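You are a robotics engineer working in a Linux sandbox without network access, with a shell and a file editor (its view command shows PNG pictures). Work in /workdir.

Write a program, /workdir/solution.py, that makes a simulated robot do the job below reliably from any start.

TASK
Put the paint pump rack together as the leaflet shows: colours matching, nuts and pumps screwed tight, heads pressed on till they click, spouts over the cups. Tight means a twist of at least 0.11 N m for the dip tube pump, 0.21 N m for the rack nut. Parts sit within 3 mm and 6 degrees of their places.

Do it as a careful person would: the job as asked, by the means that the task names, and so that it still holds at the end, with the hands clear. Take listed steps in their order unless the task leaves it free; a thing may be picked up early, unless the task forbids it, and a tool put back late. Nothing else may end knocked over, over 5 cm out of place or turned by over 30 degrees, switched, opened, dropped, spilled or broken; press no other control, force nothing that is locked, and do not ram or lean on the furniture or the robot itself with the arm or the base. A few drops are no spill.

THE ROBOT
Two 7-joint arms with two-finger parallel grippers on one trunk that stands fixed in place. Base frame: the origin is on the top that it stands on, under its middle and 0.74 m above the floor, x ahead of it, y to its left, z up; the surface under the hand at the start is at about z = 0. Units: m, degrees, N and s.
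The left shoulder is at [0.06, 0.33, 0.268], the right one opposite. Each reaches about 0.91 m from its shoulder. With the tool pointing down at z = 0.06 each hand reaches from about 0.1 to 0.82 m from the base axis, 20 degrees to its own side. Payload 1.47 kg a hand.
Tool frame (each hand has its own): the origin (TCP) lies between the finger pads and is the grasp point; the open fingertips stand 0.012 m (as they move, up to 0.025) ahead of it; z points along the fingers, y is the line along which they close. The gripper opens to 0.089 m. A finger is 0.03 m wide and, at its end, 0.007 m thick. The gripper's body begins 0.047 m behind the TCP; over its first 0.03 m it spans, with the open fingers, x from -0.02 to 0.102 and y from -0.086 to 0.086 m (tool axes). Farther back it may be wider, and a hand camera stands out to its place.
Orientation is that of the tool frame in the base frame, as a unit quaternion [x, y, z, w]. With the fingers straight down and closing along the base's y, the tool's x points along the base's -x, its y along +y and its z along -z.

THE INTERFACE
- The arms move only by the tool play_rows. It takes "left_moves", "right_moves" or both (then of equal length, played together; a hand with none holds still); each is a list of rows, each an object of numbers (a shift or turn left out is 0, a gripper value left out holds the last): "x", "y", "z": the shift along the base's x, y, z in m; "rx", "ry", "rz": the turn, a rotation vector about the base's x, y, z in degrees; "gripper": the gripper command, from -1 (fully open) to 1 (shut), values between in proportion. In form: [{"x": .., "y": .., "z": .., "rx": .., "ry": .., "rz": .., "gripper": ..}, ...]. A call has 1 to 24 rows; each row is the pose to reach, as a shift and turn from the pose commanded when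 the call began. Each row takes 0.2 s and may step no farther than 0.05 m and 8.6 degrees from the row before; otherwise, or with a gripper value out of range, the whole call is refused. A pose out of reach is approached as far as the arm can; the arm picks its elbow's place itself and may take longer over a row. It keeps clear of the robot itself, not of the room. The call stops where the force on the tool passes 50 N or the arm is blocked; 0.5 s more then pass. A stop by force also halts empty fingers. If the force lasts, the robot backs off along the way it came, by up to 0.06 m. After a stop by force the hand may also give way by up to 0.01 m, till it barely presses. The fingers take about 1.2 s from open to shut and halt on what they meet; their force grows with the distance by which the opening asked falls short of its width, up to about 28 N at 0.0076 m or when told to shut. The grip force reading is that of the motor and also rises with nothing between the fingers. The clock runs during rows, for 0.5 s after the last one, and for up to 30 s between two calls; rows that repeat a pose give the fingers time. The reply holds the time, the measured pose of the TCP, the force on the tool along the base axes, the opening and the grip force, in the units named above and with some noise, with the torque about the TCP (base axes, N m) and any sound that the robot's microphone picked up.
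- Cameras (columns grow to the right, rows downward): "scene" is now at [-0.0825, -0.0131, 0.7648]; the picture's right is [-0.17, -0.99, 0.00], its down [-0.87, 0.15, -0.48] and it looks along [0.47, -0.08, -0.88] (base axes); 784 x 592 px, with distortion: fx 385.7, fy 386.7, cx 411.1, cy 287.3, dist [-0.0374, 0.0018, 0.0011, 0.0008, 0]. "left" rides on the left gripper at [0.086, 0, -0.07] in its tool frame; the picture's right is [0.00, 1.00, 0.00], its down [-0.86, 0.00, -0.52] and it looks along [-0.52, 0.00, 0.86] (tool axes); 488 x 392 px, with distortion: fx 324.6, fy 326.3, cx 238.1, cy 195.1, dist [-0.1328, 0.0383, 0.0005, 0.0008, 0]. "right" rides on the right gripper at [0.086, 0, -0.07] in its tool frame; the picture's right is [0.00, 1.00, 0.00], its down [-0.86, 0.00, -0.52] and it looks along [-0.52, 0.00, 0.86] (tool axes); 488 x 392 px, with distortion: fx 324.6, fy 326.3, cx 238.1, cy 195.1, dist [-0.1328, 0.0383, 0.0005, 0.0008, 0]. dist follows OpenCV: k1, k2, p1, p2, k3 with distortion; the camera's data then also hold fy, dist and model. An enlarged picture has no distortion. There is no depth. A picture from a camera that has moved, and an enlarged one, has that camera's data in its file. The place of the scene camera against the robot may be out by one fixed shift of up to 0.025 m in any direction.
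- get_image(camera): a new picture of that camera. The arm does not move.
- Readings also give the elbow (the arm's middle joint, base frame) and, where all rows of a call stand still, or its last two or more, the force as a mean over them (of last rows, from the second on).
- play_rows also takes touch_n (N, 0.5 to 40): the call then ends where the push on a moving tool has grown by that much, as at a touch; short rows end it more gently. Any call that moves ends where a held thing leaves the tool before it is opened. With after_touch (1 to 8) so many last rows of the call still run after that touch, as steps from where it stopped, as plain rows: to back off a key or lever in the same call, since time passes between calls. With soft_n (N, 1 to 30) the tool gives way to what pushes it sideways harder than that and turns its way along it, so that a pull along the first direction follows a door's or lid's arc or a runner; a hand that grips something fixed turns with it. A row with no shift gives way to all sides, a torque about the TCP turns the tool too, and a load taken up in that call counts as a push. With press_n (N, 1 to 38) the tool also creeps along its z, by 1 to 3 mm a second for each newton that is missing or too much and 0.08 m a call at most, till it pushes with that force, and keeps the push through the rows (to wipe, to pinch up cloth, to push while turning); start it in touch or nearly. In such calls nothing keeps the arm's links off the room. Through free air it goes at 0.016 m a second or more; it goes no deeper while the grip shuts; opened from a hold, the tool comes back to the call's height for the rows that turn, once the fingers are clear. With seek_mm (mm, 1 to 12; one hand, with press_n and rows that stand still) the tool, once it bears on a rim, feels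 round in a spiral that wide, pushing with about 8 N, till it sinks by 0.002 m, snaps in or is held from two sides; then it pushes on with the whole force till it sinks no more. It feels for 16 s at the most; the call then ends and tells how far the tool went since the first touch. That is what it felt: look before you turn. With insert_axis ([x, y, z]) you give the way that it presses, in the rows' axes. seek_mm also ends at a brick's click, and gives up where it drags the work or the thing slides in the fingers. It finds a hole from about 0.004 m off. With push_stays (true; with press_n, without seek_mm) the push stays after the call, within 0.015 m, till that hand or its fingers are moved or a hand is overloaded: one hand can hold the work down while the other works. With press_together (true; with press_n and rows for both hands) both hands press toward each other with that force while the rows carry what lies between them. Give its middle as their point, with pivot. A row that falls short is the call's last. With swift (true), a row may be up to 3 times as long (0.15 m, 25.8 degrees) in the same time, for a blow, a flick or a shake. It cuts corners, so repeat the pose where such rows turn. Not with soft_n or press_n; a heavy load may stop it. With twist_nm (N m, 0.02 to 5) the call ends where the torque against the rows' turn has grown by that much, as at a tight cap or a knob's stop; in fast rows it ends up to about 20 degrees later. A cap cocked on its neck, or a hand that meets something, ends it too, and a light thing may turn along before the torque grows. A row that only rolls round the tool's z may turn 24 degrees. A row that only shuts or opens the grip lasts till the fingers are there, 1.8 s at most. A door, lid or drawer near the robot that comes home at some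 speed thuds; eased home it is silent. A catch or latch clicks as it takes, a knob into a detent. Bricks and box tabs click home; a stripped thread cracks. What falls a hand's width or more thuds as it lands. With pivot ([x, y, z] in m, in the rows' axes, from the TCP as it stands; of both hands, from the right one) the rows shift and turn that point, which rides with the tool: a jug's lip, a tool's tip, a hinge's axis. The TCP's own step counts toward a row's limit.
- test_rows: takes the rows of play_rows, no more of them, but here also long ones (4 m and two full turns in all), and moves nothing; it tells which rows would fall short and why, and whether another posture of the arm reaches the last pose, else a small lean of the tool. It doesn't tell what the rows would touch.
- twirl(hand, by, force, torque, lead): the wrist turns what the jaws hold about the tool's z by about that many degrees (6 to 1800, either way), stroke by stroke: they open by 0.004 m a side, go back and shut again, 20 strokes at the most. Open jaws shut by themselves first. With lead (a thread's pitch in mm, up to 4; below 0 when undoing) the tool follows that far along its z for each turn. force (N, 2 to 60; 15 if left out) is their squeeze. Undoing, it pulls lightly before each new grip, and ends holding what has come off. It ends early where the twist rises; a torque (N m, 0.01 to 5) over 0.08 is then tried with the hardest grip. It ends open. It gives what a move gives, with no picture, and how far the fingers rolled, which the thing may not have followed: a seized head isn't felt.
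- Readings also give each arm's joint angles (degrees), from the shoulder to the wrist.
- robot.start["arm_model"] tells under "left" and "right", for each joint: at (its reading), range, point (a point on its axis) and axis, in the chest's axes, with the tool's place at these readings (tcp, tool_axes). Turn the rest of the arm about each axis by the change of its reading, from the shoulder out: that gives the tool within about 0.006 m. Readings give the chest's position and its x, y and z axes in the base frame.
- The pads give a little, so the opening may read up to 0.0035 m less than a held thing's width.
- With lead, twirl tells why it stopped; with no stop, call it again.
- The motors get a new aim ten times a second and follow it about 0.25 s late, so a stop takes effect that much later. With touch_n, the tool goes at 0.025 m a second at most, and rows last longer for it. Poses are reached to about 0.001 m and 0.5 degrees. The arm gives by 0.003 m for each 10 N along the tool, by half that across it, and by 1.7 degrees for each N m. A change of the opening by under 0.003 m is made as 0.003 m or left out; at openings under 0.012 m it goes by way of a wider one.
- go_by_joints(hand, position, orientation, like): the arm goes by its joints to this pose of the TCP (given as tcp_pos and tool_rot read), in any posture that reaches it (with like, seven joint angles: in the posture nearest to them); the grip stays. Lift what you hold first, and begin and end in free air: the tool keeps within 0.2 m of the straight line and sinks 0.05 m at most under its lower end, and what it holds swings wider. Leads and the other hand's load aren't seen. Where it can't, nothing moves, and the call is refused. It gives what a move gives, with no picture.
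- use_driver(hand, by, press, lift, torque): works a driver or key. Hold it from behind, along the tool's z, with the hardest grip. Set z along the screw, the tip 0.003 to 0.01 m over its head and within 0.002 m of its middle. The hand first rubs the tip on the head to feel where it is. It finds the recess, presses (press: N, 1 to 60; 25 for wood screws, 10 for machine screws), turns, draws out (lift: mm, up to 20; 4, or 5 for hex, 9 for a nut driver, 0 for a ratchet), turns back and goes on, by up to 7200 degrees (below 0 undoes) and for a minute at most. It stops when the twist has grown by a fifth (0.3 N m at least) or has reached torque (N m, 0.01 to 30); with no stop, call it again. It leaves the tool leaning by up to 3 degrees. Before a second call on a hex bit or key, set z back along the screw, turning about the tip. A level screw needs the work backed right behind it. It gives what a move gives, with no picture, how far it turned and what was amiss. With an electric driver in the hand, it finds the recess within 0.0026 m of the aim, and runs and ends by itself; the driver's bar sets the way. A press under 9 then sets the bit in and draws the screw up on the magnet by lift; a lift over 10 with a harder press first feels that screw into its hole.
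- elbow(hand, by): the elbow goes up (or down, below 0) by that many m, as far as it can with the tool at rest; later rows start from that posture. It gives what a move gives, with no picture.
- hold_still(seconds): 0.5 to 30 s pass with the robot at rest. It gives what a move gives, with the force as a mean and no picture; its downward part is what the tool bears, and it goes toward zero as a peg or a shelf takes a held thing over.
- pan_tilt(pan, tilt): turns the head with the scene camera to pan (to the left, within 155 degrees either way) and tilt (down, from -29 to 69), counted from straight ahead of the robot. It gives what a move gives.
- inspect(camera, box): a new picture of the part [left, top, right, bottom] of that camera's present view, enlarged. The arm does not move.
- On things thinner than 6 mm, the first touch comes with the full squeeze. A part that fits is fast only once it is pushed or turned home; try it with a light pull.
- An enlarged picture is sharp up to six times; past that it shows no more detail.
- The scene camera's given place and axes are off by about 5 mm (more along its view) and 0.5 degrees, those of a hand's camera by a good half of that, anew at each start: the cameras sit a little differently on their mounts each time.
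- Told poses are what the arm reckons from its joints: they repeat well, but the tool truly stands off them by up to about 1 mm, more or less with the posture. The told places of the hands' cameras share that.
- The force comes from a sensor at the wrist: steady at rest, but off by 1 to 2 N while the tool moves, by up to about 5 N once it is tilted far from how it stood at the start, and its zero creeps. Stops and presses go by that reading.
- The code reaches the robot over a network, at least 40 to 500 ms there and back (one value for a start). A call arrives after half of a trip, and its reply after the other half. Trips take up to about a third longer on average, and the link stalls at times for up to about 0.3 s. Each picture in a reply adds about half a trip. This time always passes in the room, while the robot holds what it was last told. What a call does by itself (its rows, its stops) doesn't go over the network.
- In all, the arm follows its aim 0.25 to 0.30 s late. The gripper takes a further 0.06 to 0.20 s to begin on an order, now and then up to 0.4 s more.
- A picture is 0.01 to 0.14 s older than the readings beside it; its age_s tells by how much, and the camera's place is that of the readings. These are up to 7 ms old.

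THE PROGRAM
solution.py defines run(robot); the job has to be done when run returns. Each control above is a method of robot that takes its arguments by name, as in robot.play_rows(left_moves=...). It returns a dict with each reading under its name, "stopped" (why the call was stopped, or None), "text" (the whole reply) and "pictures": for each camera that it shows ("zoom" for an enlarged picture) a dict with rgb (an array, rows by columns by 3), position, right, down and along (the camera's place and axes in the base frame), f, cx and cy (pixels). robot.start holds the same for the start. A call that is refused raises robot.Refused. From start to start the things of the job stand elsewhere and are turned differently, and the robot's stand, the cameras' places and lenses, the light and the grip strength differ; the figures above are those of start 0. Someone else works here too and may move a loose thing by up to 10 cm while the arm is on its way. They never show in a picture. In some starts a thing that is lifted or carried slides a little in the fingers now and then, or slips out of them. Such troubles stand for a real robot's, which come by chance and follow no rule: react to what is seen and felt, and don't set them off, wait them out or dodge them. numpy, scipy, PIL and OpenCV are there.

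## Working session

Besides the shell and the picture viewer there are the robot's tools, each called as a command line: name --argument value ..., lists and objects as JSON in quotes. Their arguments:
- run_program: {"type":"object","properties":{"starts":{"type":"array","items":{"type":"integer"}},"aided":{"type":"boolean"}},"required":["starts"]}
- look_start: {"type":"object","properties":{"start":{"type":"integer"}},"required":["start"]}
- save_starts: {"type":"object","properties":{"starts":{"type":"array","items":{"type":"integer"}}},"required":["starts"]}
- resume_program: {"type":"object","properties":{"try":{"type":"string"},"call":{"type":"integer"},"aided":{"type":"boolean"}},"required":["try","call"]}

Start 0 reads:
time: 0.0
left_tcp_pos: [0.3885, 0.0493, 0.3]
left_tool_rot: [0.0, 1.0, 0.0, 0.0]
left_force: [0.0, 0.0, 0.0]
left_torque: [0.0, 0.0, 0.0]
left_width: 0.0888
left_gripper_force: 0.0
left_joint angles: [40.3, -9.1, 0.2, 115.0, 0.0, 74.2, -139.5]
left_elbow: [0.0641, 0.3259, 0.566]
right_tcp_pos: [0.3766, -0.2686, 0.3426]
right_tool_rot: [0.0, 1.0, 0.0, 0.0]
right_force: [0.0, 0.0, 0.0]
right_torque: [0.0, 0.0, 0.0]
right_width: 0.0888
right_gripper_force: 0.1
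right_joint angles: [73.0, -45.3, -40.1, 124.3, -27.3, 93.0, -139.3]
right_elbow: [0.0389, -0.512, 0.503]
chest position: [-0.0001, -0.0002, 0.268]
chest axes: [[1.0, -0.0002, 0.0], [0.0002, 1.0, 0.0], [0.0, 0.0, 1.0]]
head pan, tilt: [-9.6, 61.4]
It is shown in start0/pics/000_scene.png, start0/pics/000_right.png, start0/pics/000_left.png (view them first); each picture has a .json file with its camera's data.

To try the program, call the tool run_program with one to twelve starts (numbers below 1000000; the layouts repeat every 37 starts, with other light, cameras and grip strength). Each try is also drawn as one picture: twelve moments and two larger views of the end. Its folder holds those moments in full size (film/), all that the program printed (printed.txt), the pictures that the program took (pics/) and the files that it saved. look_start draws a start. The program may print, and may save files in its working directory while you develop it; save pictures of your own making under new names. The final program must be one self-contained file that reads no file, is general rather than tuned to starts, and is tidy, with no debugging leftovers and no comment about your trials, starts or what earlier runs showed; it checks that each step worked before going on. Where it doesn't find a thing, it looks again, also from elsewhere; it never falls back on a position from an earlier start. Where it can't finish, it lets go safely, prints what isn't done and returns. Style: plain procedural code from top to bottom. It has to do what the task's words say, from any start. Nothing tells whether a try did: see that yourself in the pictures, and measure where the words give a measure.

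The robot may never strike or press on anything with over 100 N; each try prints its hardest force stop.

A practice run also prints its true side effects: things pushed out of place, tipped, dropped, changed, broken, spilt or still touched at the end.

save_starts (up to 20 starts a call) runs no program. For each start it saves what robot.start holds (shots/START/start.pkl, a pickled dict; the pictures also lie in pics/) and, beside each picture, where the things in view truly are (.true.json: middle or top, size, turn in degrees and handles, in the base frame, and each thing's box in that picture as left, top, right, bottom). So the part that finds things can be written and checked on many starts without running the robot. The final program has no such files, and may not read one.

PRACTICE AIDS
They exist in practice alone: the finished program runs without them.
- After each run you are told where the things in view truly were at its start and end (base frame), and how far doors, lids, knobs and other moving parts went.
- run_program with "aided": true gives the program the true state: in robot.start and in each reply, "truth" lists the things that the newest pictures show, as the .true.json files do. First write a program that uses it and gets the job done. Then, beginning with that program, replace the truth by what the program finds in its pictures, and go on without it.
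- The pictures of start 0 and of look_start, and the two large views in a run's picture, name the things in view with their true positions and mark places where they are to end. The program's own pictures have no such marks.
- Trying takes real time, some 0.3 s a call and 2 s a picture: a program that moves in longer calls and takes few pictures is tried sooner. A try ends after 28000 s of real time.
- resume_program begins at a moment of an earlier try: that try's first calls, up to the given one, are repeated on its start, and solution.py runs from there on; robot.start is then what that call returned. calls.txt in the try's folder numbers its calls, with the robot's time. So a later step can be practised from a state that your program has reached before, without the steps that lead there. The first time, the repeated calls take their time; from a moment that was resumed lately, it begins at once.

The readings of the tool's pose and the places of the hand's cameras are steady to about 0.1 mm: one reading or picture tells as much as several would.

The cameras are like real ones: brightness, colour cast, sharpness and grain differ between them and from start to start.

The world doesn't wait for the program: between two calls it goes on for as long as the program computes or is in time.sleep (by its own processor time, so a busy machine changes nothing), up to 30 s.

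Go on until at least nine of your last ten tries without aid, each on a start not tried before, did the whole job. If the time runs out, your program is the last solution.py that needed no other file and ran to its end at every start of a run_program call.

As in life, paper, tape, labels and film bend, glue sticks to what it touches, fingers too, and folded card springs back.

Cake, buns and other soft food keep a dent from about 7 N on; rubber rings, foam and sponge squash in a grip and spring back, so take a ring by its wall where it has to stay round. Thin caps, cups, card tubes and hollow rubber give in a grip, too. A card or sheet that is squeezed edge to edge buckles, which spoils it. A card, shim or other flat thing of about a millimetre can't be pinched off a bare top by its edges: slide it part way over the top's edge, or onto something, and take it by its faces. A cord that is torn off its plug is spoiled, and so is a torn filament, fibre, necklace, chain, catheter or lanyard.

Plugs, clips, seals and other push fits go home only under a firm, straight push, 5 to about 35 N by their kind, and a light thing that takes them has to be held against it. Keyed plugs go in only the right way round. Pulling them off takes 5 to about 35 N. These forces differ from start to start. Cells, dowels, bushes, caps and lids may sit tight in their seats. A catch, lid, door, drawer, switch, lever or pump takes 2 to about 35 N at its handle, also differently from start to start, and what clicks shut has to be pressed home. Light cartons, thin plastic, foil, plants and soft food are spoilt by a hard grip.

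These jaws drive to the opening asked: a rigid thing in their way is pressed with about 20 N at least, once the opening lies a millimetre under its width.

```bash
cd /workdir; ls -laR . | head -50; cat start0/pics/*.json
```

```text
.:
total 16
drwxr-xr-x  4 agent agent 4096 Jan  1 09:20 .
drwxr-xr-x 22 root  root  4096 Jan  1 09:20 ..
drwxr-xr-x  2 agent agent 4096 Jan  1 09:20 pics
drwxr-xr-x  3 agent agent 4096 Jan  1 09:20 start0

./pics:
total 8
drwxr-xr-x 2 agent agent 4096 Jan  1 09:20 .
drwxr-xr-x 4 agent agent 4096 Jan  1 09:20 ..

./start0:
total 12
drwxr-xr-x 3 agent agent 4096 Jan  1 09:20 .
drwxr-xr-x 4 agent agent 4096 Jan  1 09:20 ..
drwxr-xr-x 2 agent agent 4096 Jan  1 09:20 pics

./start0/pics:
total 1096
drwxr-xr-x 2 agent agent   4096 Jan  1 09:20 .
drwxr-xr-x 3 agent agent   4096 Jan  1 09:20 ..
-rw-r--r-- 1 agent agent    271 Jan  1  1970 000_left.json
-rw-r--r-- 1 agent agent 254401 Jan  1  1970 000_left.png
-rw-r--r-- 1 agent agent    275 Jan  1  1970 000_right.json
-rw-r--r-- 1 agent agent 289518 Jan  1  1970 000_right.png
-rw-r--r-- 1 agent agent    277 Jan  1  1970 000_scene.json
-rw-r--r-- 1 agent agent 549152 Jan  1  1970 000_scene.png
{"position": [0.3013, 0.0497, 0.3696], "right": [0.0006, 1.0, 0.0005], "down": [0.855, -0.0007, 0.5187], "along": [0.5187, 0.0002, -0.855], "f": 324.6, "cx": 238.1, "cy": 195.1, "fy": 326.3, "dist": [-0.1328, 0.0383, 0.0005, 0.0008, 0], "model": "radial", "age_s": 0.029}{"position": [0.2908, -0.2684, 0.4122], "right": [-0.0003, 1.0, 0.0013], "down": [0.8549, -0.0004, 0.5188], "along": [0.5188, 0.0012, -0.8549], "f": 324.6, "cx": 238.1, "cy": 195.1, "fy": 326.3, "dist": [-0.1328, 0.0383, 0.0005, 0.0008, 0], "model": "radial", "age_s": 0.025}{"position": [-0.0825, -0.0131, 0.7648], "right": [-0.1677, -0.9858, 0.0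], "down": [-0.866, 0.1473, -0.4779], "along": [0.4712, -0.0801, -0.8784], "f": 385.7, "cx": 411.1, "cy": 287.3, "fy": 386.7, "dist": [-0.0374, 0.0018, 0.0011, 0.0008, 0], "model": "radial", "age_s": 0.02}
```

View /workdir/start0/pics/000_scene.png

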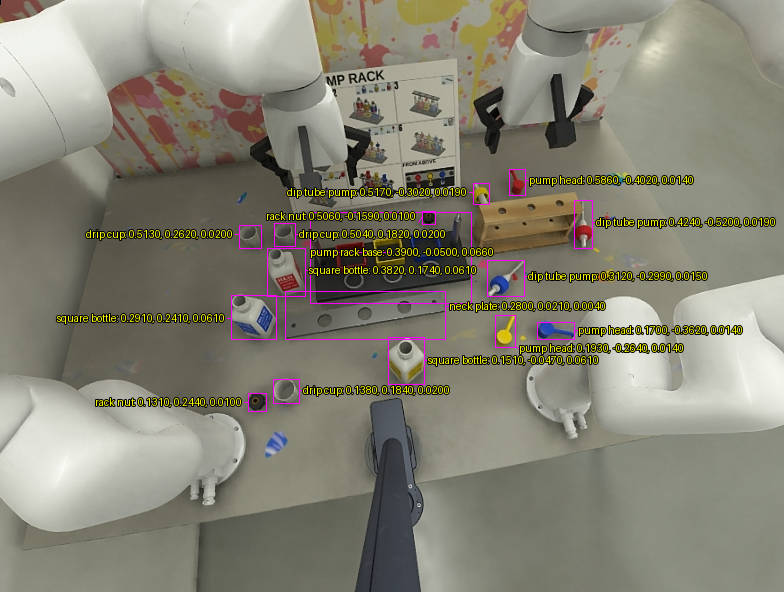

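View /workdir/start0/pics/000_right.png

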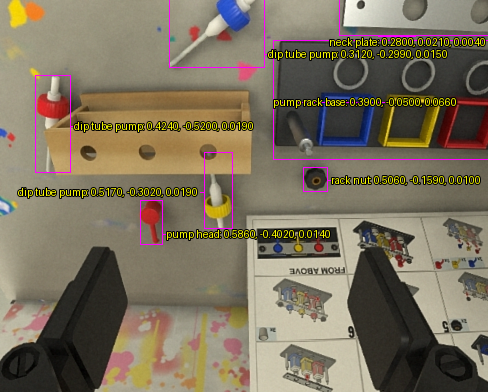

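View /workdir/start0/pics/000_left.png

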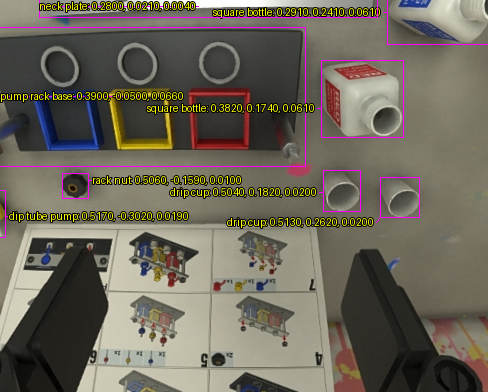

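save_starts --starts '[0,1,2,3,4,5,6,7,8,9,10,11,12,13,14,15,16,17,18,19]'

```text
shots/0: start.pkl, pics/000_scene.true.json, pics/000_right.true.json, pics/000_left.true.json
shots/1: start.pkl, pics/000_scene.true.json, pics/000_right.true.json, pics/000_left.true.json
shots/2: start.pkl, pics/000_scene.true.json, pics/000_right.true.json, pics/000_left.true.json
shots/3: start.pkl, pics/000_scene.true.json, pics/000_right.true.json, pics/000_left.true.json
shots/4: start.pkl, pics/000_scene.true.json, pics/000_right.true.json, pics/000_left.true.json
shots/5: start.pkl, pics/000_scene.true.json, pics/000_right.true.json, pics/000_left.true.json
shots/6: start.pkl, pics/000_scene.true.json, pics/000_right.true.json, pics/000_left.true.json
shots/7: start.pkl, pics/000_scene.true.json, pics/000_right.true.json, pics/000_left.true.json
shots/8: start.pkl, pics/000_scene.true.json, pics/000_right.true.json, pics/000_left.true.json
shots/9: start.pkl, pics/000_scene.true.json, pics/000_right.true.json, pics/000_left.true.json
shots/10: start.pkl, pics/000_scene.true.json, pics/000_right.true.json, pics/000_left.true.json
shots/11: start.pkl, pics/000_scene.true.json, pics/000_right.true.json, pics/000_left.true.json
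shots/12: start.pkl, pics/000_scene.true.json, pics/000_right.true.json, pics/000_left.true.json
shots/13: start.pkl, pics/000_scene.true.json, pics/000_right.true.json, pics/000_left.true.json
shots/14: start.pkl, pics/000_scene.true.json, pics/000_right.true.json, pics/000_left.true.json
shots/15: start.pkl, pics/000_scene.true.json, pics/000_right.true.json, pics/000_left.true.json
shots/16: start.pkl, pics/000_scene.true.json, pics/000_right.true.json, pics/000_left.true.json
shots/17: start.pkl, pics/000_scene.true.json, pics/000_right.true.json, pics/000_left.true.json
shots/18: start.pkl, pics/000_scene.true.json, pics/000_right.true.json, pics/000_left.true.json
shots/19: start.pkl, pics/000_scene.true.json, pics/000_right.true.json, pics/000_left.true.json
```

```bash
cd /workdir; nproc; free -g; python3 -c "import cv2,scipy,numpy,sys;print(cv2.__version__,scipy.__version__,numpy.__version__,sys.version)"; pip list 2>/dev/null | head -50
```

```text
2
               total        used        free      shared  buff/cache   available
Mem:               3           0           3           0           0           3
Swap:              0           0           0
4.12.0 1.16.1 2.3.5 3.13.15 (main, Aug  5 2026, 12:25:43) [GCC 15.3.0]
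```

save_starts --starts '[20,21,22,23,24,25,26,27,28,29,30,31,32,33,34,35,36]'

```text
shots/20: start.pkl, pics/000_scene.true.json, pics/000_right.true.json, pics/000_left.true.json
shots/21: start.pkl, pics/000_scene.true.json, pics/000_right.true.json, pics/000_left.true.json
shots/22: start.pkl, pics/000_scene.true.json, pics/000_right.true.json, pics/000_left.true.json
shots/23: start.pkl, pics/000_scene.true.json, pics/000_right.true.json, pics/000_left.true.json
shots/24: start.pkl, pics/000_scene.true.json, pics/000_right.true.json, pics/000_left.true.json
shots/25: start.pkl, pics/000_scene.true.json, pics/000_right.true.json, pics/000_left.true.json
shots/26: start.pkl, pics/000_scene.true.json, pics/000_right.true.json, pics/000_left.true.json
shots/27: start.pkl, pics/000_scene.true.json, pics/000_right.true.json, pics/000_left.true.json
shots/28: start.pkl, pics/000_scene.true.json, pics/000_right.true.json, pics/000_left.true.json
shots/29: start.pkl, pics/000_scene.true.json, pics/000_right.true.json, pics/000_left.true.json
shots/30: start.pkl, pics/000_scene.true.json, pics/000_right.true.json, pics/000_left.true.json
shots/31: start.pkl, pics/000_scene.true.json, pics/000_right.true.json, pics/000_left.true.json
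shots/32: start.pkl, pics/000_scene.true.json, pics/000_right.true.json, pics/000_left.true.json
shots/33: start.pkl, pics/000_scene.true.json, pics/000_right.true.json, pics/000_left.true.json
shots/34: start.pkl, pics/000_scene.true.json, pics/000_right.true.json, pics/000_left.true.json
shots/35: start.pkl, pics/000_scene.true.json, pics/000_right.true.json, pics/000_left.true.json
shots/36: start.pkl, pics/000_scene.true.json, pics/000_right.true.json, pics/000_left.true.json
```

```bash
cd /workdir; ls shots/0 shots/0/pics; cat shots/0/pics/000_scene.true.json; python3 -c "
import pickle
d=pickle.load(open('shots/0/start.pkl','rb'))
for k,v in d.items():
    if k=='pictures':
        for c,p in v.items(): print(c,{a:(b.shape if a=='rgb' else b) for a,b in p.items()})
    else: print(k,':',v)
"
```

```text
shots/0:
pics
start.pkl

shots/0/pics:
000_left.json
000_left.png
000_left.true.json
000_right.json
000_right.png
000_right.true.json
000_scene.json
000_scene.png
000_scene.true.json
{"time_s": 0.0, "things": [{"name": "pump rack base", "centre": [0.39, -0.05, 0.066], "size": [0.34, 0.132, 0.131], "yaw": -90.0, "tilt": 0, "foot_top_z": [0.0, 0.131], "box": [310, 212, 471, 303]}, {"name": "square bottle", "centre": [0.382, 0.174, 0.061], "size": [0.052, 0.052, 0.122], "yaw": -170.0, "tilt": 0, "foot_top_z": [0.0, 0.122], "box": [267, 248, 305, 296]}, {"name": "drip cup", "centre": [0.138, 0.184, 0.02], "size": [0.04, 0.039, 0.04], "yaw": 9.0, "tilt": 0, "foot_top_z": [0.0, 0.04], "box": [273, 379, 299, 403]}, {"name": "square bottle", "centre": [0.151, -0.047, 0.061], "size": [0.052, 0.052, 0.122], "yaw": -59.0, "tilt": 0, "foot_top_z": [0.0, 0.122], "box": [388, 337, 424, 384]}, {"name": "drip cup", "centre": [0.504, 0.182, 0.02], "size": [0.04, 0.039, 0.04], "yaw":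 179.0, "tilt": 0, "foot_top_z": [0.0, 0.04], "box": [274, 223, 295, 246]}, {"name": "square bottle", "centre": [0.291, 0.241, 0.061], "size": [0.052, 0.052, 0.122], "yaw": 158.0, "tilt": 0, "foot_top_z": [0.0, 0.122], "box": [231, 295, 276, 339]}, {"name": "drip cup", "centre": [0.513, 0.262, 0.02], "size": [0.04, 0.039, 0.04], "yaw": -99.0, "tilt": 0, "foot_top_z": [0.0, 0.04], "box": [239, 225, 261, 248]}, {"name": "neck plate", "centre": [0.28, 0.021, 0.004], "size": [0.336, 0.047, 0.008], "yaw": -89.0, "tilt": 0, "foot_top_z": [0.0, 0.008], "box": [285, 291, 445, 339]}, {"name": "dip tube pump", "centre": [0.424, -0.52, 0.019], "size": [0.038, 0.038, 0.14], "yaw": -20.0, "tilt": 90, "foot_top_z": [0.0, 0.038], "box": [574, 200, 592, 248]}, {"name": "pump head", "centre": [0.586, -0.402, 0.014], "size": [0.03, 0.076, 0.027], "yaw": 90.0, "tilt": 0, "foot_top_z": [0.0, 0.027], "box": [509, 169, 525, 195]}, {"name": "dip tube pump", "centre": [0.517, -0.302, 0.019], "size": [0.038, 0.038, 0.14], "yaw": -168.0, "tilt": 90, "foot_top_z": [0.0, 0.038], "box": [473, 183, 489, 204]}, {"name": "pump head", "centre": [0.193, -0.264, 0.014], "size": [0.03, 0.076, 0.027], "yaw": 53.0, "tilt": 0, "foot_top_z": [0.0, 0.027], "box": [495, 315, 515, 347]}, {"name": "dip tube pump", "centre": [0.312, -0.299, 0.015], "size": [0.038, 0.038, 0.14], "yaw": -53.0, "tilt": 80, "foot_top_z": [-0.016, 0.046], "box": [487, 260, 524, 296]}, {"name": "pump head", "centre": [0.17, -0.362, 0.014], "size": [0.03, 0.076, 0.027], "yaw": -21.0, "tilt": 0, "foot_top_z": [0.0, 0.027], "box": [537, 322, 574, 339]}, {"name": "rack nut", "centre": [0.131, 0.244, 0.01], "size": [0.031, 0.031, 0.02], "yaw": 92.0, "tilt": 0, "foot_top_z": [0.0, 0.02], "box": [248, 393, 266, 411]}, {"name": "rack nut", "centre":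 [0.506, -0.159, 0.01], "size": [0.031, 0.031, 0.02], "yaw": 161.0, "tilt": 0, "foot_top_z": [0.0, 0.02], "box": [422, 211, 435, 224]}]}stopped : None
text : time: 0.0
left_tcp_pos: [0.3885, 0.0493, 0.3]
left_tool_rot: [0.0, 1.0, 0.0, 0.0]
left_force: [0.0, 0.0, 0.0]
left_torque: [0.0, 0.0, 0.0]
left_width: 0.0888
left_gripper_force: 0.0
left_joint angles: [40.3, -9.1, 0.2, 115.0, 0.0, 74.2, -139.5]
left_elbow: [0.0641, 0.3259, 0.566]
right_tcp_pos: [0.3766, -0.2686, 0.3426]
right_tool_rot: [0.0, 1.0, 0.0, 0.0]
right_force: [0.0, 0.0, 0.0]
right_torque: [0.0, 0.0, 0.0]
right_width: 0.0888
right_gripper_force: 0.1
right_joint angles: [73.0, -45.3, -40.1, 124.3, -27.3, 93.0, -139.3]
right_elbow: [0.0389, -0.512, 0.503]
chest position: [-0.0001, -0.0002, 0.268]
chest axes: [[1.0, -0.0002, 0.0], [0.0002, 1.0, 0.0], [0.0, 0.0, 1.0]]
head pan, tilt: [-9.6, 61.4]
time : 0.0
left_tcp_pos : [0.3885, 0.0493, 0.3]
left_tool_rot : [0.0, 1.0, 0.0, 0.0]
left_force : [0.0, 0.0, 0.0]
left_torque : [0.0, 0.0, 0.0]
left_width : 0.0888
left_gripper_force : 0.0
left_joint angles : [40.3, -9.1, 0.2, 115.0, 0.0, 74.2, -139.5]
left_elbow : [0.0641, 0.3259, 0.566]
right_tcp_pos : [0.3766, -0.2686, 0.3426]
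right_tool_rot : [0.0, 1.0, 0.0, 0.0]
right_force : [0.0, 0.0, 0.0]
right_torque : [0.0, 0.0, 0.0]
right_width : 0.0888
right_gripper_force : 0.1
right_joint angles : [73.0, -45.3, -40.1, 124.3, -27.3, 93.0, -139.3]
right_elbow : [0.0389, -0.512, 0.503]
chest position : [-0.0001, -0.0002, 0.268]
chest axes : [[1.0, -0.0002, 0.0], [0.0002, 1.0, 0.0], [0.0, 0.0, 1.0]]
head pan, tilt : [-9.6, 61.4]
scene {'position': array([-0.0825, -0.0131,  0.7648]), 'right': array([-0.1677, -0.9858,  0.    ]), 'down': array([-0.866 ,  0.1473, -0.4779]), 'along': array([ 0.4712, -0.0801, -0.8784]), 'f': 385.7, 'cx': 411.1, 'cy': 287.3, 'fy': 386.7, 'dist': array([-0.0374,  0.0018,  0.0011,  0.0008,  0.    ]), 'model': 'radial', 'age_s': 0.02, 'rgb': (592, 784, 3)}
right {'position': array([ 0.2908, -0.2684,  0.4122]), 'right': array([-3.0e-04,  1.0e+00,  1.3e-03]), 'down': array([ 8.549e-01, -4.000e-04,  5.188e-01]), 'along': array([ 0.5188,  0.0012, -0.8549]), 'f': 324.6, 'cx': 238.1, 'cy': 195.1, 'fy': 326.3, 'dist': array([-0.1328,  0.0383,  0.0005,  0.0008,  0.    ]), 'model': 'radial', 'age_s': 0.025, 'rgb': (392, 488, 3)}
left {'position': array([0.3013, 0.0497, 0.3696]), 'right': array([6.e-04, 1.e+00, 5.e-04]), 'down': array([ 8.550e-01, -7.000e-04,  5.187e-01]), 'along': array([ 5.187e-01,  2.000e-04, -8.550e-01]), 'f': 324.6, 'cx': 238.1, 'cy': 195.1, 'fy': 326.3, 'dist': array([-0.1328,  0.0383,  0.0005,  0.0008,  0.    ]), 'model': 'radial', 'age_s': 0.029, 'rgb': (392, 488, 3)}
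arm_model : {'left': {'at': [40.26, -9.15, 0.23, 114.97, 0.04, 74.17, -139.55], 'range': [[-175.0, 175.0], [-116.0, 118.0], [-175.0, 175.0], [-3.0, 181.0], [-175.0, 175.0], [-95.0, 178.0], [-175.0, 175.0]], 'point': [[0.06, 0.33, 0.0], [0.06, 0.33, 0.0], [0.0245, 0.3601, 0.2893], [0.0639, 0.3264, 0.2977], [0.3306, 0.0988, 0.2788], [0.3306, 0.0988, 0.2788], [0.3884, 0.0494, 0.1818]], 'axis': [[0.0, 0.0, -1.0], [0.6462, 0.7631, 0.0], [0.1213, -0.1027, -0.9873], [0.6493, 0.7605, 0.0006], [-0.7318, 0.6246, 0.2727], [0.6492, 0.7607, -0.0001], [-0.0001, 0.0002, 1.0]], 'slides': [False, False, False, False, False, False, False], 'tcp': [0.3884, 0.0494, 0.032], 'tool_axes': [[-1.0, 0.0005, -0.0001], [0.0005, 1.0, -0.0002], [0.0001, -0.0002, -1.0]]}, 'right': {'at': [72.95, -45.32, -40.13, 124.32, -27.3, 92.99, -139.27], 'range': [[-175.0, 175.0], [-116.0, 118.0], [-175.0, 175.0], [-3.0, 181.0], [-175.0, 175.0], [-95.0, 178.0], [-175.0, 175.0]], 'point': [[0.06, -0.33, 0.0], [0.06, -0.33, 0.0], [-0.0011, -0.5292, 0.2061], [0.0395, -0.5121, 0.2346], [0.3191, -0.3182, 0.3214], [0.3191, -0.3182, 0.3214], [0.3768, -0.2686, 0.2244]], 'axis': [[0.0, 0.0, 1.0], [-0.9561, 0.2932, 0.0], [-0.2085, -0.6798, 0.7032], [-0.5982, 0.6574, 0.4582], [0.7566, 0.6517, 0.0526], [-0.6526, 0.7577, 0.0002], [0.0002, 0.0005, -1.0]], 'slides': [False, False, False, False, False, False, False], 'tcp': [0.3768, -0.2685, 0.0746], 'tool_axes': [[-1.0, -0.0003, -0.0002], [-0.0003, 1.0, 0.0005], [0.0002, 0.0005, -1.0]]}}
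```

```bash
cd /workdir; mkdir -p w; cat > w/montage.py <<'E'
import sys
from PIL import Image, ImageDraw
def montage(files,out,cols=3,scale=1.0,crop=None,labels=None):
    ims=[Image.open(f).convert('RGB') if isinstance(f,str) else f for f in files]
    if crop: ims=[i.crop(crop) for i in ims]
    ims=[i.resize((int(i.width*scale),int(i.height*scale)),Image.LANCZOS) for i in ims]
    w=max(i.width for i in ims);h=max(i.height for i in ims)
    rows=(len(ims)+cols-1)//cols
    M=Image.new('RGB',(w*cols,h*rows))
    for k,i in enumerate(ims):
        M.paste(i,((k%cols)*w,(k//cols)*h))
        t=labels[k] if labels else (files[k][-28:] if isinstance(files[k],str) else str(k))
        ImageDraw.Draw(M).text(((k%cols)*w+2,(k//cols)*h+2),t,fill=(255,0,255))
    M.save(out)
if __name__=='__main__':
    montage(sys.argv[4:],sys.argv[1],int(sys.argv[2]),float(sys.argv[3]))
E
python3 w/montage.py w/m.png 3 0.8 shots/{1,2,3,4,5,6}/pics/000_scene.png
python3 - <<'E'
import json
for s in range(37):
    t=json.load(open(f'/workdir/shots/{s}/pics/000_scene.true.json'))['things']
    b=[x for x in t if x['name']=='pump rack base'][0]
    p=[x for x in t if x['name']=='neck plate']
    print(s,len(t),b['centre'],b['size'],b['yaw'],[(x['centre'],x['size'],x['yaw']) for x in p], [x['size'] for x in t if x['name']=='square bottle'][:1],[(x['size'][2],x['tilt']) for x in t if 'dip' in x['name']])
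E
```

```text
0 16 [0.39, -0.05, 0.066] [0.34, 0.132, 0.131] -90.0 [([0.28, 0.021, 0.004], [0.336, 0.047, 0.008], -89.0)] [[0.052, 0.052, 0.122]] [(0.14, 90), (0.14, 90), (0.14, 80)]
1 16 [0.436, -0.07, 0.066] [0.34, 0.132, 0.131] -92.0 [([0.31, -0.065, 0.004], [0.336, 0.047, 0.008], -92.0)] [[0.052, 0.052, 0.122]] [(0.14, 86), (0.14, 90), (0.14, 90)]
2 16 [0.433, 0.176, 0.066] [0.34, 0.132, 0.131] -91.0 [([0.155, 0.012, 0.004], [0.336, 0.047, 0.008], -108.0)] [[0.052, 0.052, 0.122]] [(0.14, 80), (0.14, 80), (0.14, 90)]
3 16 [0.376, 0.071, 0.066] [0.34, 0.132, 0.131] -89.0 [([0.228, 0.041, 0.004], [0.336, 0.047, 0.008], -88.0)] [[0.052, 0.052, 0.122]] [(0.14, 90), (0.14, 12), (0.14, 90)]
4 16 [0.412, 0.189, 0.066] [0.34, 0.132, 0.131] -96.0 [([0.271, 0.147, 0.004], [0.336, 0.047, 0.008], -88.0)] [[0.052, 0.052, 0.122]] [(0.14, 90), (0.14, 90), (0.14, 78)]
5 16 [0.39, 0.05, 0.066] [0.34, 0.132, 0.131] -90.0 [([0.234, -0.007, 0.004], [0.336, 0.047, 0.008], -98.0)] [[0.052, 0.052, 0.122]] [(0.14, 90), (0.14, 90), (0.14, 90)]
6 16 [0.395, 0.14, 0.066] [0.34, 0.132, 0.131] -88.0 [([0.217, 0.145, 0.004], [0.336, 0.047, 0.008], -112.0)] [[0.052, 0.052, 0.122]] [(0.14, 90), (0.14, 80), (0.14, 90)]
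7 16 [0.388, 0.247, 0.066] [0.34, 0.132, 0.131] -89.0 [([0.273, 0.262, 0.004], [0.336, 0.047, 0.008], -92.0)] [[0.052, 0.052, 0.122]] [(0.14, 90), (0.14, 80), (0.14, 80)]
8 16 [0.383, -0.048, 0.066] [0.34, 0.132, 0.131] -90.0 [([0.179, -0.019, 0.004], [0.336, 0.047, 0.008], 63.0)] [[0.052, 0.052, 0.122]] [(0.14, 90), (0.14, 90), (0.14, 91)]
9 16 [0.429, -0.037, 0.066] [0.34, 0.132, 0.131] -94.0 [([0.278, -0.078, 0.004], [0.336, 0.047, 0.008], -92.0)] [[0.052, 0.052, 0.122]] [(0.14, 80), (0.14, 80)]
10 16 [0.388, 0.093, 0.066] [0.34, 0.132, 0.131] -90.0 [([0.239, 0.15, 0.004], [0.336, 0.047, 0.008], -81.0)] [[0.052, 0.052, 0.122]] [(0.14, 90), (0.14, 80), (0.14, 90)]
11 16 [0.354, -0.088, 0.066] [0.34, 0.132, 0.131] -90.0 [([0.197, -0.107, 0.004], [0.336, 0.047, 0.008], -89.0)] [[0.052, 0.052, 0.122]] [(0.14, 91), (0.14, 90), (0.14, 90)]
12 16 [0.397, 0.266, 0.066] [0.34, 0.132, 0.131] -93.0 [([0.264, 0.25, 0.004], [0.336, 0.047, 0.008], -90.0)] [[0.052, 0.052, 0.122]] [(0.14, 90), (0.14, 91), (0.14, 80)]
13 16 [0.424, 0.039, 0.066] [0.34, 0.132, 0.131] -91.0 [([0.171, 0.042, 0.004], [0.336, 0.047, 0.008], 116.0)] [[0.052, 0.052, 0.122]] [(0.14, 90), (0.14, 80), (0.14, 90)]
14 16 [0.362, 0.113, 0.066] [0.34, 0.132, 0.131] -90.0 [([0.219, 0.022, 0.004], [0.336, 0.047, 0.008], -90.0)] [[0.052, 0.052, 0.122]] [(0.14, 90), (0.14, 80), (0.14, 80)]
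15 16 [0.414, -0.113, 0.066] [0.34, 0.132, 0.131] -94.0 [([0.27, -0.163, 0.004], [0.336, 0.047, 0.008], -90.0)] [[0.052, 0.052, 0.122]] [(0.14, 80), (0.14, 80), (0.14, 80)]
16 16 [0.41, 0.05, 0.066] [0.34, 0.132, 0.131] -93.0 [([0.29, 0.117, 0.004], [0.336, 0.047, 0.008], -92.0)] [[0.052, 0.052, 0.122]] [(0.14, 90), (0.14, 90), (0.14, 89)]
17 16 [0.394, 0.045, 0.066] [0.34, 0.132, 0.131] -93.0 [([0.275, -0.023, 0.004], [0.336, 0.047, 0.008], -89.0)] [[0.052, 0.052, 0.122]] [(0.14, 90), (0.14, 80), (0.14, 80)]
18 16 [0.411, -0.054, 0.066] [0.34, 0.132, 0.131] -87.0 [([0.279, -0.057, 0.004], [0.336, 0.047, 0.008], -92.0)] [[0.052, 0.052, 0.122]] [(0.14, 90), (0.14, 80), (0.14, 90)]
19 16 [0.362, 0.12, 0.066] [0.34, 0.132, 0.131] -83.0 [([0.185, 0.146, 0.004], [0.336, 0.047, 0.008], -75.0)] [[0.052, 0.052, 0.122]] [(0.14, 90), (0.14, 90), (0.14, 80)]
20 16 [0.411, -0.064, 0.066] [0.34, 0.132, 0.131] -89.0 [([0.258, 0.017, 0.004], [0.336, 0.047, 0.008], -92.0)] [[0.052, 0.052, 0.122]] [(0.14, 90), (0.14, 90), (0.14, 90)]
21 16 [0.396, 0.256, 0.066] [0.34, 0.132, 0.131] 90.0 [([0.265, 0.264, 0.004], [0.336, 0.047, 0.008], -88.0)] [[0.052, 0.052, 0.122]] [(0.14, 90), (0.14, 80), (0.14, 90)]
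22 16 [0.397, -0.243, 0.066] [0.34, 0.132, 0.131] -87.0 [([0.21, -0.316, 0.004], [0.336, 0.047, 0.008], 89.0)] [[0.052, 0.052, 0.122]] [(0.14, 80), (0.14, 80), (0.14, 80)]
23 16 [0.426, 0.058, 0.066] [0.34, 0.132, 0.131] -93.0 [([0.264, 0.05, 0.004], [0.336, 0.047, 0.008], -90.0)] [[0.052, 0.052, 0.122]] [(0.14, 90), (0.14, 80), (0.14, 80)]
24 16 [0.418, -0.009, 0.066] [0.34, 0.132, 0.131] -95.0 [([0.267, -0.052, 0.004], [0.336, 0.047, 0.008], -96.0)] [[0.052, 0.052, 0.122]] [(0.14, 90), (0.14, 90)]
25 16 [0.386, -0.264, 0.066] [0.34, 0.132, 0.131] -91.0 [([0.147, -0.023, 0.004], [0.336, 0.047, 0.008], -86.0)] [[0.052, 0.052, 0.122]] [(0.14, 90), (0.14, 80), (0.14, 90)]
26 16 [0.393, 0.046, 0.066] [0.34, 0.132, 0.131] -93.0 [([0.264, 0.05, 0.004], [0.336, 0.047, 0.008], -90.0)] [[0.052, 0.052, 0.122]] [(0.14, 90), (0.14, 91), (0.14, 80)]
27 16 [0.422, 0.141, 0.066] [0.34, 0.132, 0.131] -95.0 [([0.278, 0.182, 0.004], [0.336, 0.047, 0.008], -85.0)] [[0.052, 0.052, 0.122]] [(0.14, 90), (0.14, 80), (0.14, 80)]
28 16 [0.376, 0.115, 0.066] [0.34, 0.132, 0.131] -94.0 [([0.239, 0.147, 0.004], [0.336, 0.047, 0.008], -94.0)] [[0.052, 0.052, 0.122]] [(0.14, 90), (0.14, 80), (0.14, 80)]
29 16 [0.348, 0.051, 0.066] [0.34, 0.132, 0.131] -88.0 [([0.228, 0.111, 0.004], [0.336, 0.047, 0.008], -92.0)] [[0.052, 0.052, 0.122]] [(0.14, 84), (0.14, 80), (0.14, 90)]
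30 16 [0.409, -0.007, 0.066] [0.34, 0.132, 0.131] -88.0 [([0.271, -0.011, 0.004], [0.336, 0.047, 0.008], -88.0)] [[0.052, 0.052, 0.122]] [(0.14, 90), (0.14, 90), (0.14, 80)]
31 16 [0.405, 0.047, 0.066] [0.34, 0.132, 0.131] -88.0 [([0.262, 0.101, 0.004], [0.336, 0.047, 0.008], -95.0)] [[0.052, 0.052, 0.122]] [(0.14, 90), (0.14, 80), (0.14, 90)]
32 16 [0.42, -0.002, 0.066] [0.34, 0.132, 0.131] 87.0 [([0.27, -0.043, 0.004], [0.336, 0.047, 0.008], -93.0)] [[0.052, 0.052, 0.122]] [(0.14, 90), (0.14, 80), (0.14, 80)]
33 16 [0.397, 0.053, 0.066] [0.34, 0.132, 0.131] -90.0 [([0.272, -0.008, 0.004], [0.336, 0.047, 0.008], -90.0)] [[0.052, 0.052, 0.122]] [(0.14, 90), (0.14, 0), (0.14, 85)]
34 16 [0.393, 0.152, 0.066] [0.34, 0.132, 0.131] -93.0 [([0.264, 0.15, 0.004], [0.336, 0.047, 0.008], -90.0)] [[0.052, 0.052, 0.122]] [(0.14, 90), (0.14, 80), (0.14, 80)]
35 16 [0.39, 0.15, 0.066] [0.34, 0.132, 0.131] -90.0 [([0.146, -0.022, 0.004], [0.336, 0.047, 0.008], -100.0)] [[0.052, 0.052, 0.122]] [(0.14, 90), (0.14, 90), (0.14, 90)]
36 16 [0.401, 0.075, 0.066] [0.34, 0.132, 0.131] -83.0 [([0.266, 0.064, 0.004], [0.336, 0.047, 0.008], -93.0)] [[0.052, 0.052, 0.122]] [(0.14, 90), (0.14, 80), (0.14, 80)]
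```

View /workdir/w/m.png

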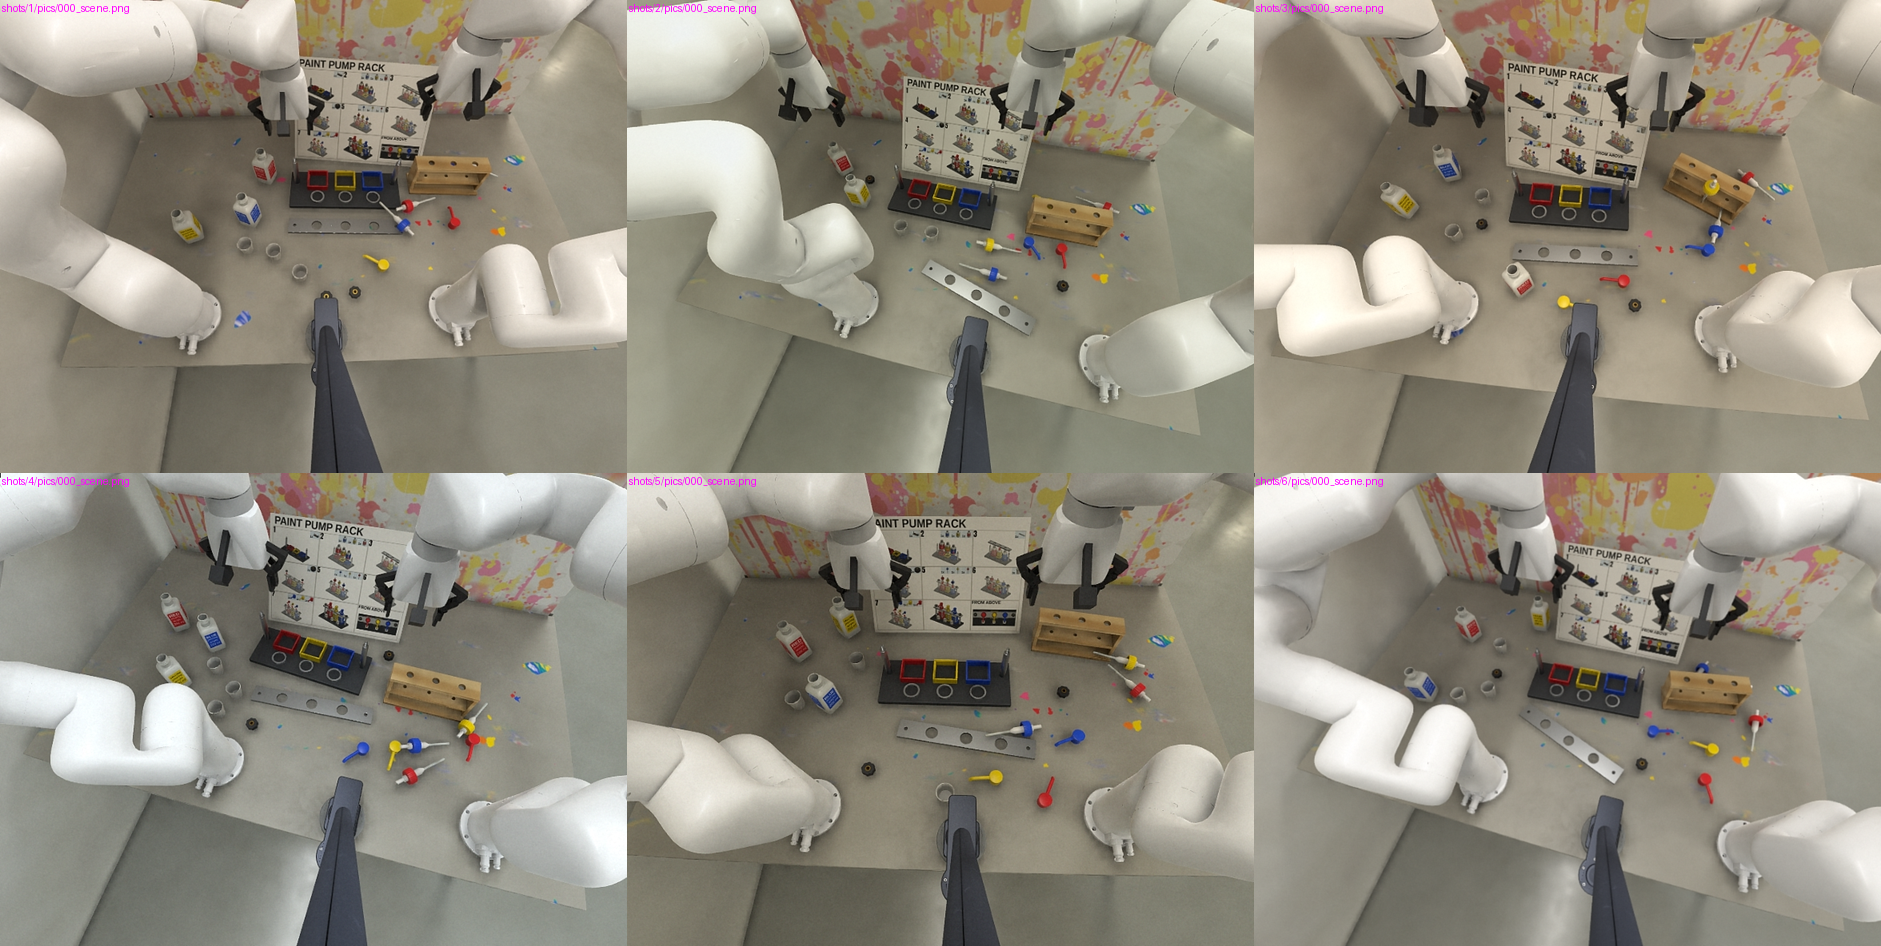

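```bash
cd /workdir; cat > solution.py <<'E'
import numpy as np
from PIL import Image
def run(robot):
    def move(l,r,n):
        robot.play_rows(left_moves=[dict(zip('xyz',np.array(l)*(i+1)/n)) for i in range(n)],right_moves=[dict(zip('xyz',np.array(r)*(i+1)/n)) for i in range(n)])
    move([-0.05,0.4,0.05],[-0.05,-0.25,0.05],12)
    r=robot.get_image(camera='scene')
    print(r['text'])
    for box in ([280,50,470,215],[280,60,375,135],[370,55,465,130],[280,135,375,215],[370,130,465,205],[300,200,480,340],[460,160,610,300],[480,250,590,350],[220,210,320,345],[230,330,430,420]):
        r=robot.inspect(camera='scene',box=box)
        print(r['text'])
        print({k:(v.shape if k=='rgb' else v) for k,v in r['pictures']['zoom'].items()})
    r=robot.pan_tilt(pan=0,tilt=45)
    print(r['text'], r['pictures'].keys())
E
```

```text
(no output)
```

run_program --starts '[0]'

```text
start 0: the program ran to its end; ended at 9 s after 13 calls; force stops 0; side effects: none; picture: runs/003_start0/film.png
truly, at the start (base frame, m): pump rack base middle [0.39, -0.05, 0.066], turned -90.0 degrees; square bottle middle [0.382, 0.174, 0.061], turned -170.0 degrees; drip cup middle [0.138, 0.184, 0.02], turned 9.0 degrees; square bottle middle [0.151, -0.047, 0.061], turned -59.0 degrees; drip cup middle [0.504, 0.182, 0.02], turned 179.0 degrees; square bottle middle [0.291, 0.241, 0.061], turned 158.0 degrees; drip cup middle [0.513, 0.262, 0.02], turned -99.0 degrees; neck plate middle [0.28, 0.021, 0.004], turned -89.0 degrees; dip tube pump middle [0.424, -0.52, 0.019], turned -20.0 degrees; pump head middle [0.586, -0.402, 0.014], turned 90.0 degrees; dip tube pump middle [0.517, -0.302, 0.019], turned -168.0 degrees; pump head middle [0.193, -0.264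, 0.014], turned 53.0 degrees; dip tube pump middle [0.312, -0.299, 0.015], turned -53.0 degrees; pump head middle [0.17, -0.362, 0.014], turned -21.0 degrees; rack nut middle [0.131, 0.244, 0.01], turned 92.0 degrees; rack nut middle [0.506, -0.159, 0.01], turned 161.0 degrees
truly, at the end (base frame, m): pump rack base middle [0.39, -0.05, 0.066], turned -90.0 degrees; square bottle middle [0.382, 0.174, 0.061], turned -170.0 degrees; drip cup middle [0.138, 0.184, 0.02], turned 9.0 degrees; square bottle middle [0.151, -0.047, 0.061], turned -59.0 degrees; drip cup middle [0.504, 0.182, 0.02], turned 179.0 degrees; square bottle middle [0.291, 0.241, 0.061], turned 158.0 degrees; drip cup middle [0.513, 0.262, 0.02], turned -99.0 degrees; neck plate middle [0.28, 0.021, 0.004], turned -89.0 degrees; dip tube pump middle [0.424, -0.52, 0.019], turned -20.0 degrees; pump head middle [0.586, -0.402, 0.014], turned 90.0 degrees; dip tube pump middle [0.517, -0.302, 0.019], turned -168.0 degrees; pump head middle [0.193, -0.264, 0.014], turned 53.0 degrees; dip tube pump middle [0.312, -0.299, 0.015], turned -53.0 degrees; pump head middle [0.17, -0.362, 0.014], turned -21.0 degrees; rack nut middle [0.131, 0.244, 0.01], turned 92.0 degrees; rack nut middle [0.506, -0.159, 0.01], turned 161.0 degrees
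31,  0.7648]), 'right': array([-0.1675, -0.9859,  0.    ]), 'down': array([-0.866 ,  0.1471, -0.4779]), 'along': array([ 0.4712, -0.08  , -0.8784]), 'f': 3005.4, 'cx': 342.1, 'cy': 1232.5, 'age_s': 0.041, 'rgb': (591, 784, 3)}
4.21 times; it has an f, cx and cy of its own
{'position': array([-0.0825, -0.0131,  0.7648]), 'right': array([-0.1675, -0.9859,  0.    ]), 'down': array([-0.866 ,  0.1471, -0.4779]), 'along': array([ 0.4712, -0.08  , -0.8784]), 'f': 1624.0, 'cx': 481.9, 'cy': 369.0, 'age_s': 0.019, 'rgb': (591, 784, 3)}
4.18 times; it has an f, cx and cy of its own
{'position': array([-0.0825, -0.0131,  0.7648]), 'right': array([-0.1675, -0.9859,  0.    ]), 'down': array([-0.866 ,  0.1471, -0.4779]), 'along': array([ 0.4712, -0.08  , -0.8784]), 'f': 1610.4, 'cx': -131.2, 'cy': 538.1, 'age_s': 0.024, 'rgb': (591, 784, 3)}
5.88 times; it has an f, cx and cy of its own
{'position': array([-0.0825, -0.0131,  0.7648]), 'right': array([-0.1675, -0.9859,  0.    ]), 'down': array([-0.866 ,  0.1471, -0.4779]), 'along': array([ 0.4712, -0.08  , -0.8784]), 'f': 2268.3, 'cx': -341.1, 'cy': 221.1, 'age_s': 0.036, 'rgb': (591, 784, 3)}
4.34 times; it has an f, cx and cy of its own
{'position': array([-0.0825, -0.0131,  0.7648]), 'right': array([-0.1675, -0.9859,  0.    ]), 'down': array([-0.866 ,  0.1471, -0.4779]), 'along': array([ 0.4712, -0.08  , -0.8784]), 'f': 1674.8, 'cx': 1010.5, 'cy': 339.2, 'age_s': 0.031, 'rgb': (591, 784, 3)}
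3.87 times; it has an f, cx and cy of its own
{'position': array([-0.0825, -0.0131,  0.7648]), 'right': array([-0.1675, -0.9859,  0.    ]), 'down': array([-0.866 ,  0.1471, -0.4779]), 'along': array([ 0.4712, -0.08  , -0.8784]), 'f': 1493.2, 'cx': 710.6, 'cy': -46.1, 'age_s': 0.025, 'rgb': (591, 784, 3)}
time: 9.2
left_tcp_pos: [0.3386, 0.4492, 0.3493]
left_tool_rot: [0.0, 1.0, 0.0, 0.0]
left_force: [-0.1, 0.1, 0.1]
left_torque: [-0.01, -0.01, -0.01]
left_width: 0.0888
left_gripper_force: 0.1
left_joint angles: [42.9, -51.5, -39.0, 125.2, -29.8, 97.9, -168.5]
left_elbow: [-0.067, 0.493, 0.4821]
right_tcp_pos: [0.3266, -0.5182, 0.3925]
right_tool_rot: [0.0, 1.0, 0.0, 0.0]
right_force: [-0.1, -0.1, -0.4]
right_torque: [0.03, -0.02, 0.0]
right_width: 0.0888
right_gripper_force: 0.1
right_joint angles: [58.7, -62.2, -42.9, 111.4, -42.0, 115.7, -166.1]
right_elbow: [-0.035, -0.5548, 0.439]
chest position: [-0.0001, -0.0002, 0.268]
chest axes: [[1.0, 0.0, 0.0], [0.0, 1.0, 0.0], [0.0, 0.0, 1.0]]
head pan, tilt: [0.0, 45.1] dict_keys([])
```

```bash
cd /workdir; ls -R runs/003_start0 | head -60; cat runs/003_start0/calls.txt
```

```text
runs/003_start0:
calls.txt
film
film.png
pics
printed.txt
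solution.py

runs/003_start0/film:
00_0s.png
01_0s.png
02_4s.png
03_4s.png
04_4s.png
05_4s.png
06_9s.png
07_9s.png
08_9s.png
09_9s.png
10_9s.png
11_9s.png

runs/003_start0/pics:
000_left.json
000_left.png
000_right.json
000_right.png
000_scene.json
000_scene.png
002_scene.json
002_scene.png
003_zoom.json
003_zoom.png
004_zoom.json
004_zoom.png
005_zoom.json
005_zoom.png
006_zoom.json
006_zoom.png
007_zoom.json
007_zoom.png
008_zoom.json
008_zoom.png
009_zoom.json
009_zoom.png
010_zoom.json
010_zoom.png
011_zoom.json
011_zoom.png
012_zoom.json
012_zoom.png
1 3.2 s play_rows
2 3.5 s get_image
3 3.9 s inspect
4 4.3 s inspect
5 4.7 s inspect
6 5.1 s inspect
7 5.5 s inspect
8 5.9 s inspect
9 6.3 s inspect
10 6.7 s inspect
11 7.1 s inspect
12 7.6 s inspect
13 9.2 s pan_tilt
```

```bash
cd /workdir; P=runs/003_start0/pics; python3 w/montage.py w/m.png 2 1 $P/00{4,5,6,7}_zoom.png;  python3 w/montage.py w/m2.png 2 1 $P/0{08,09,10,11}_zoom.png
```

```text
(no output)
```

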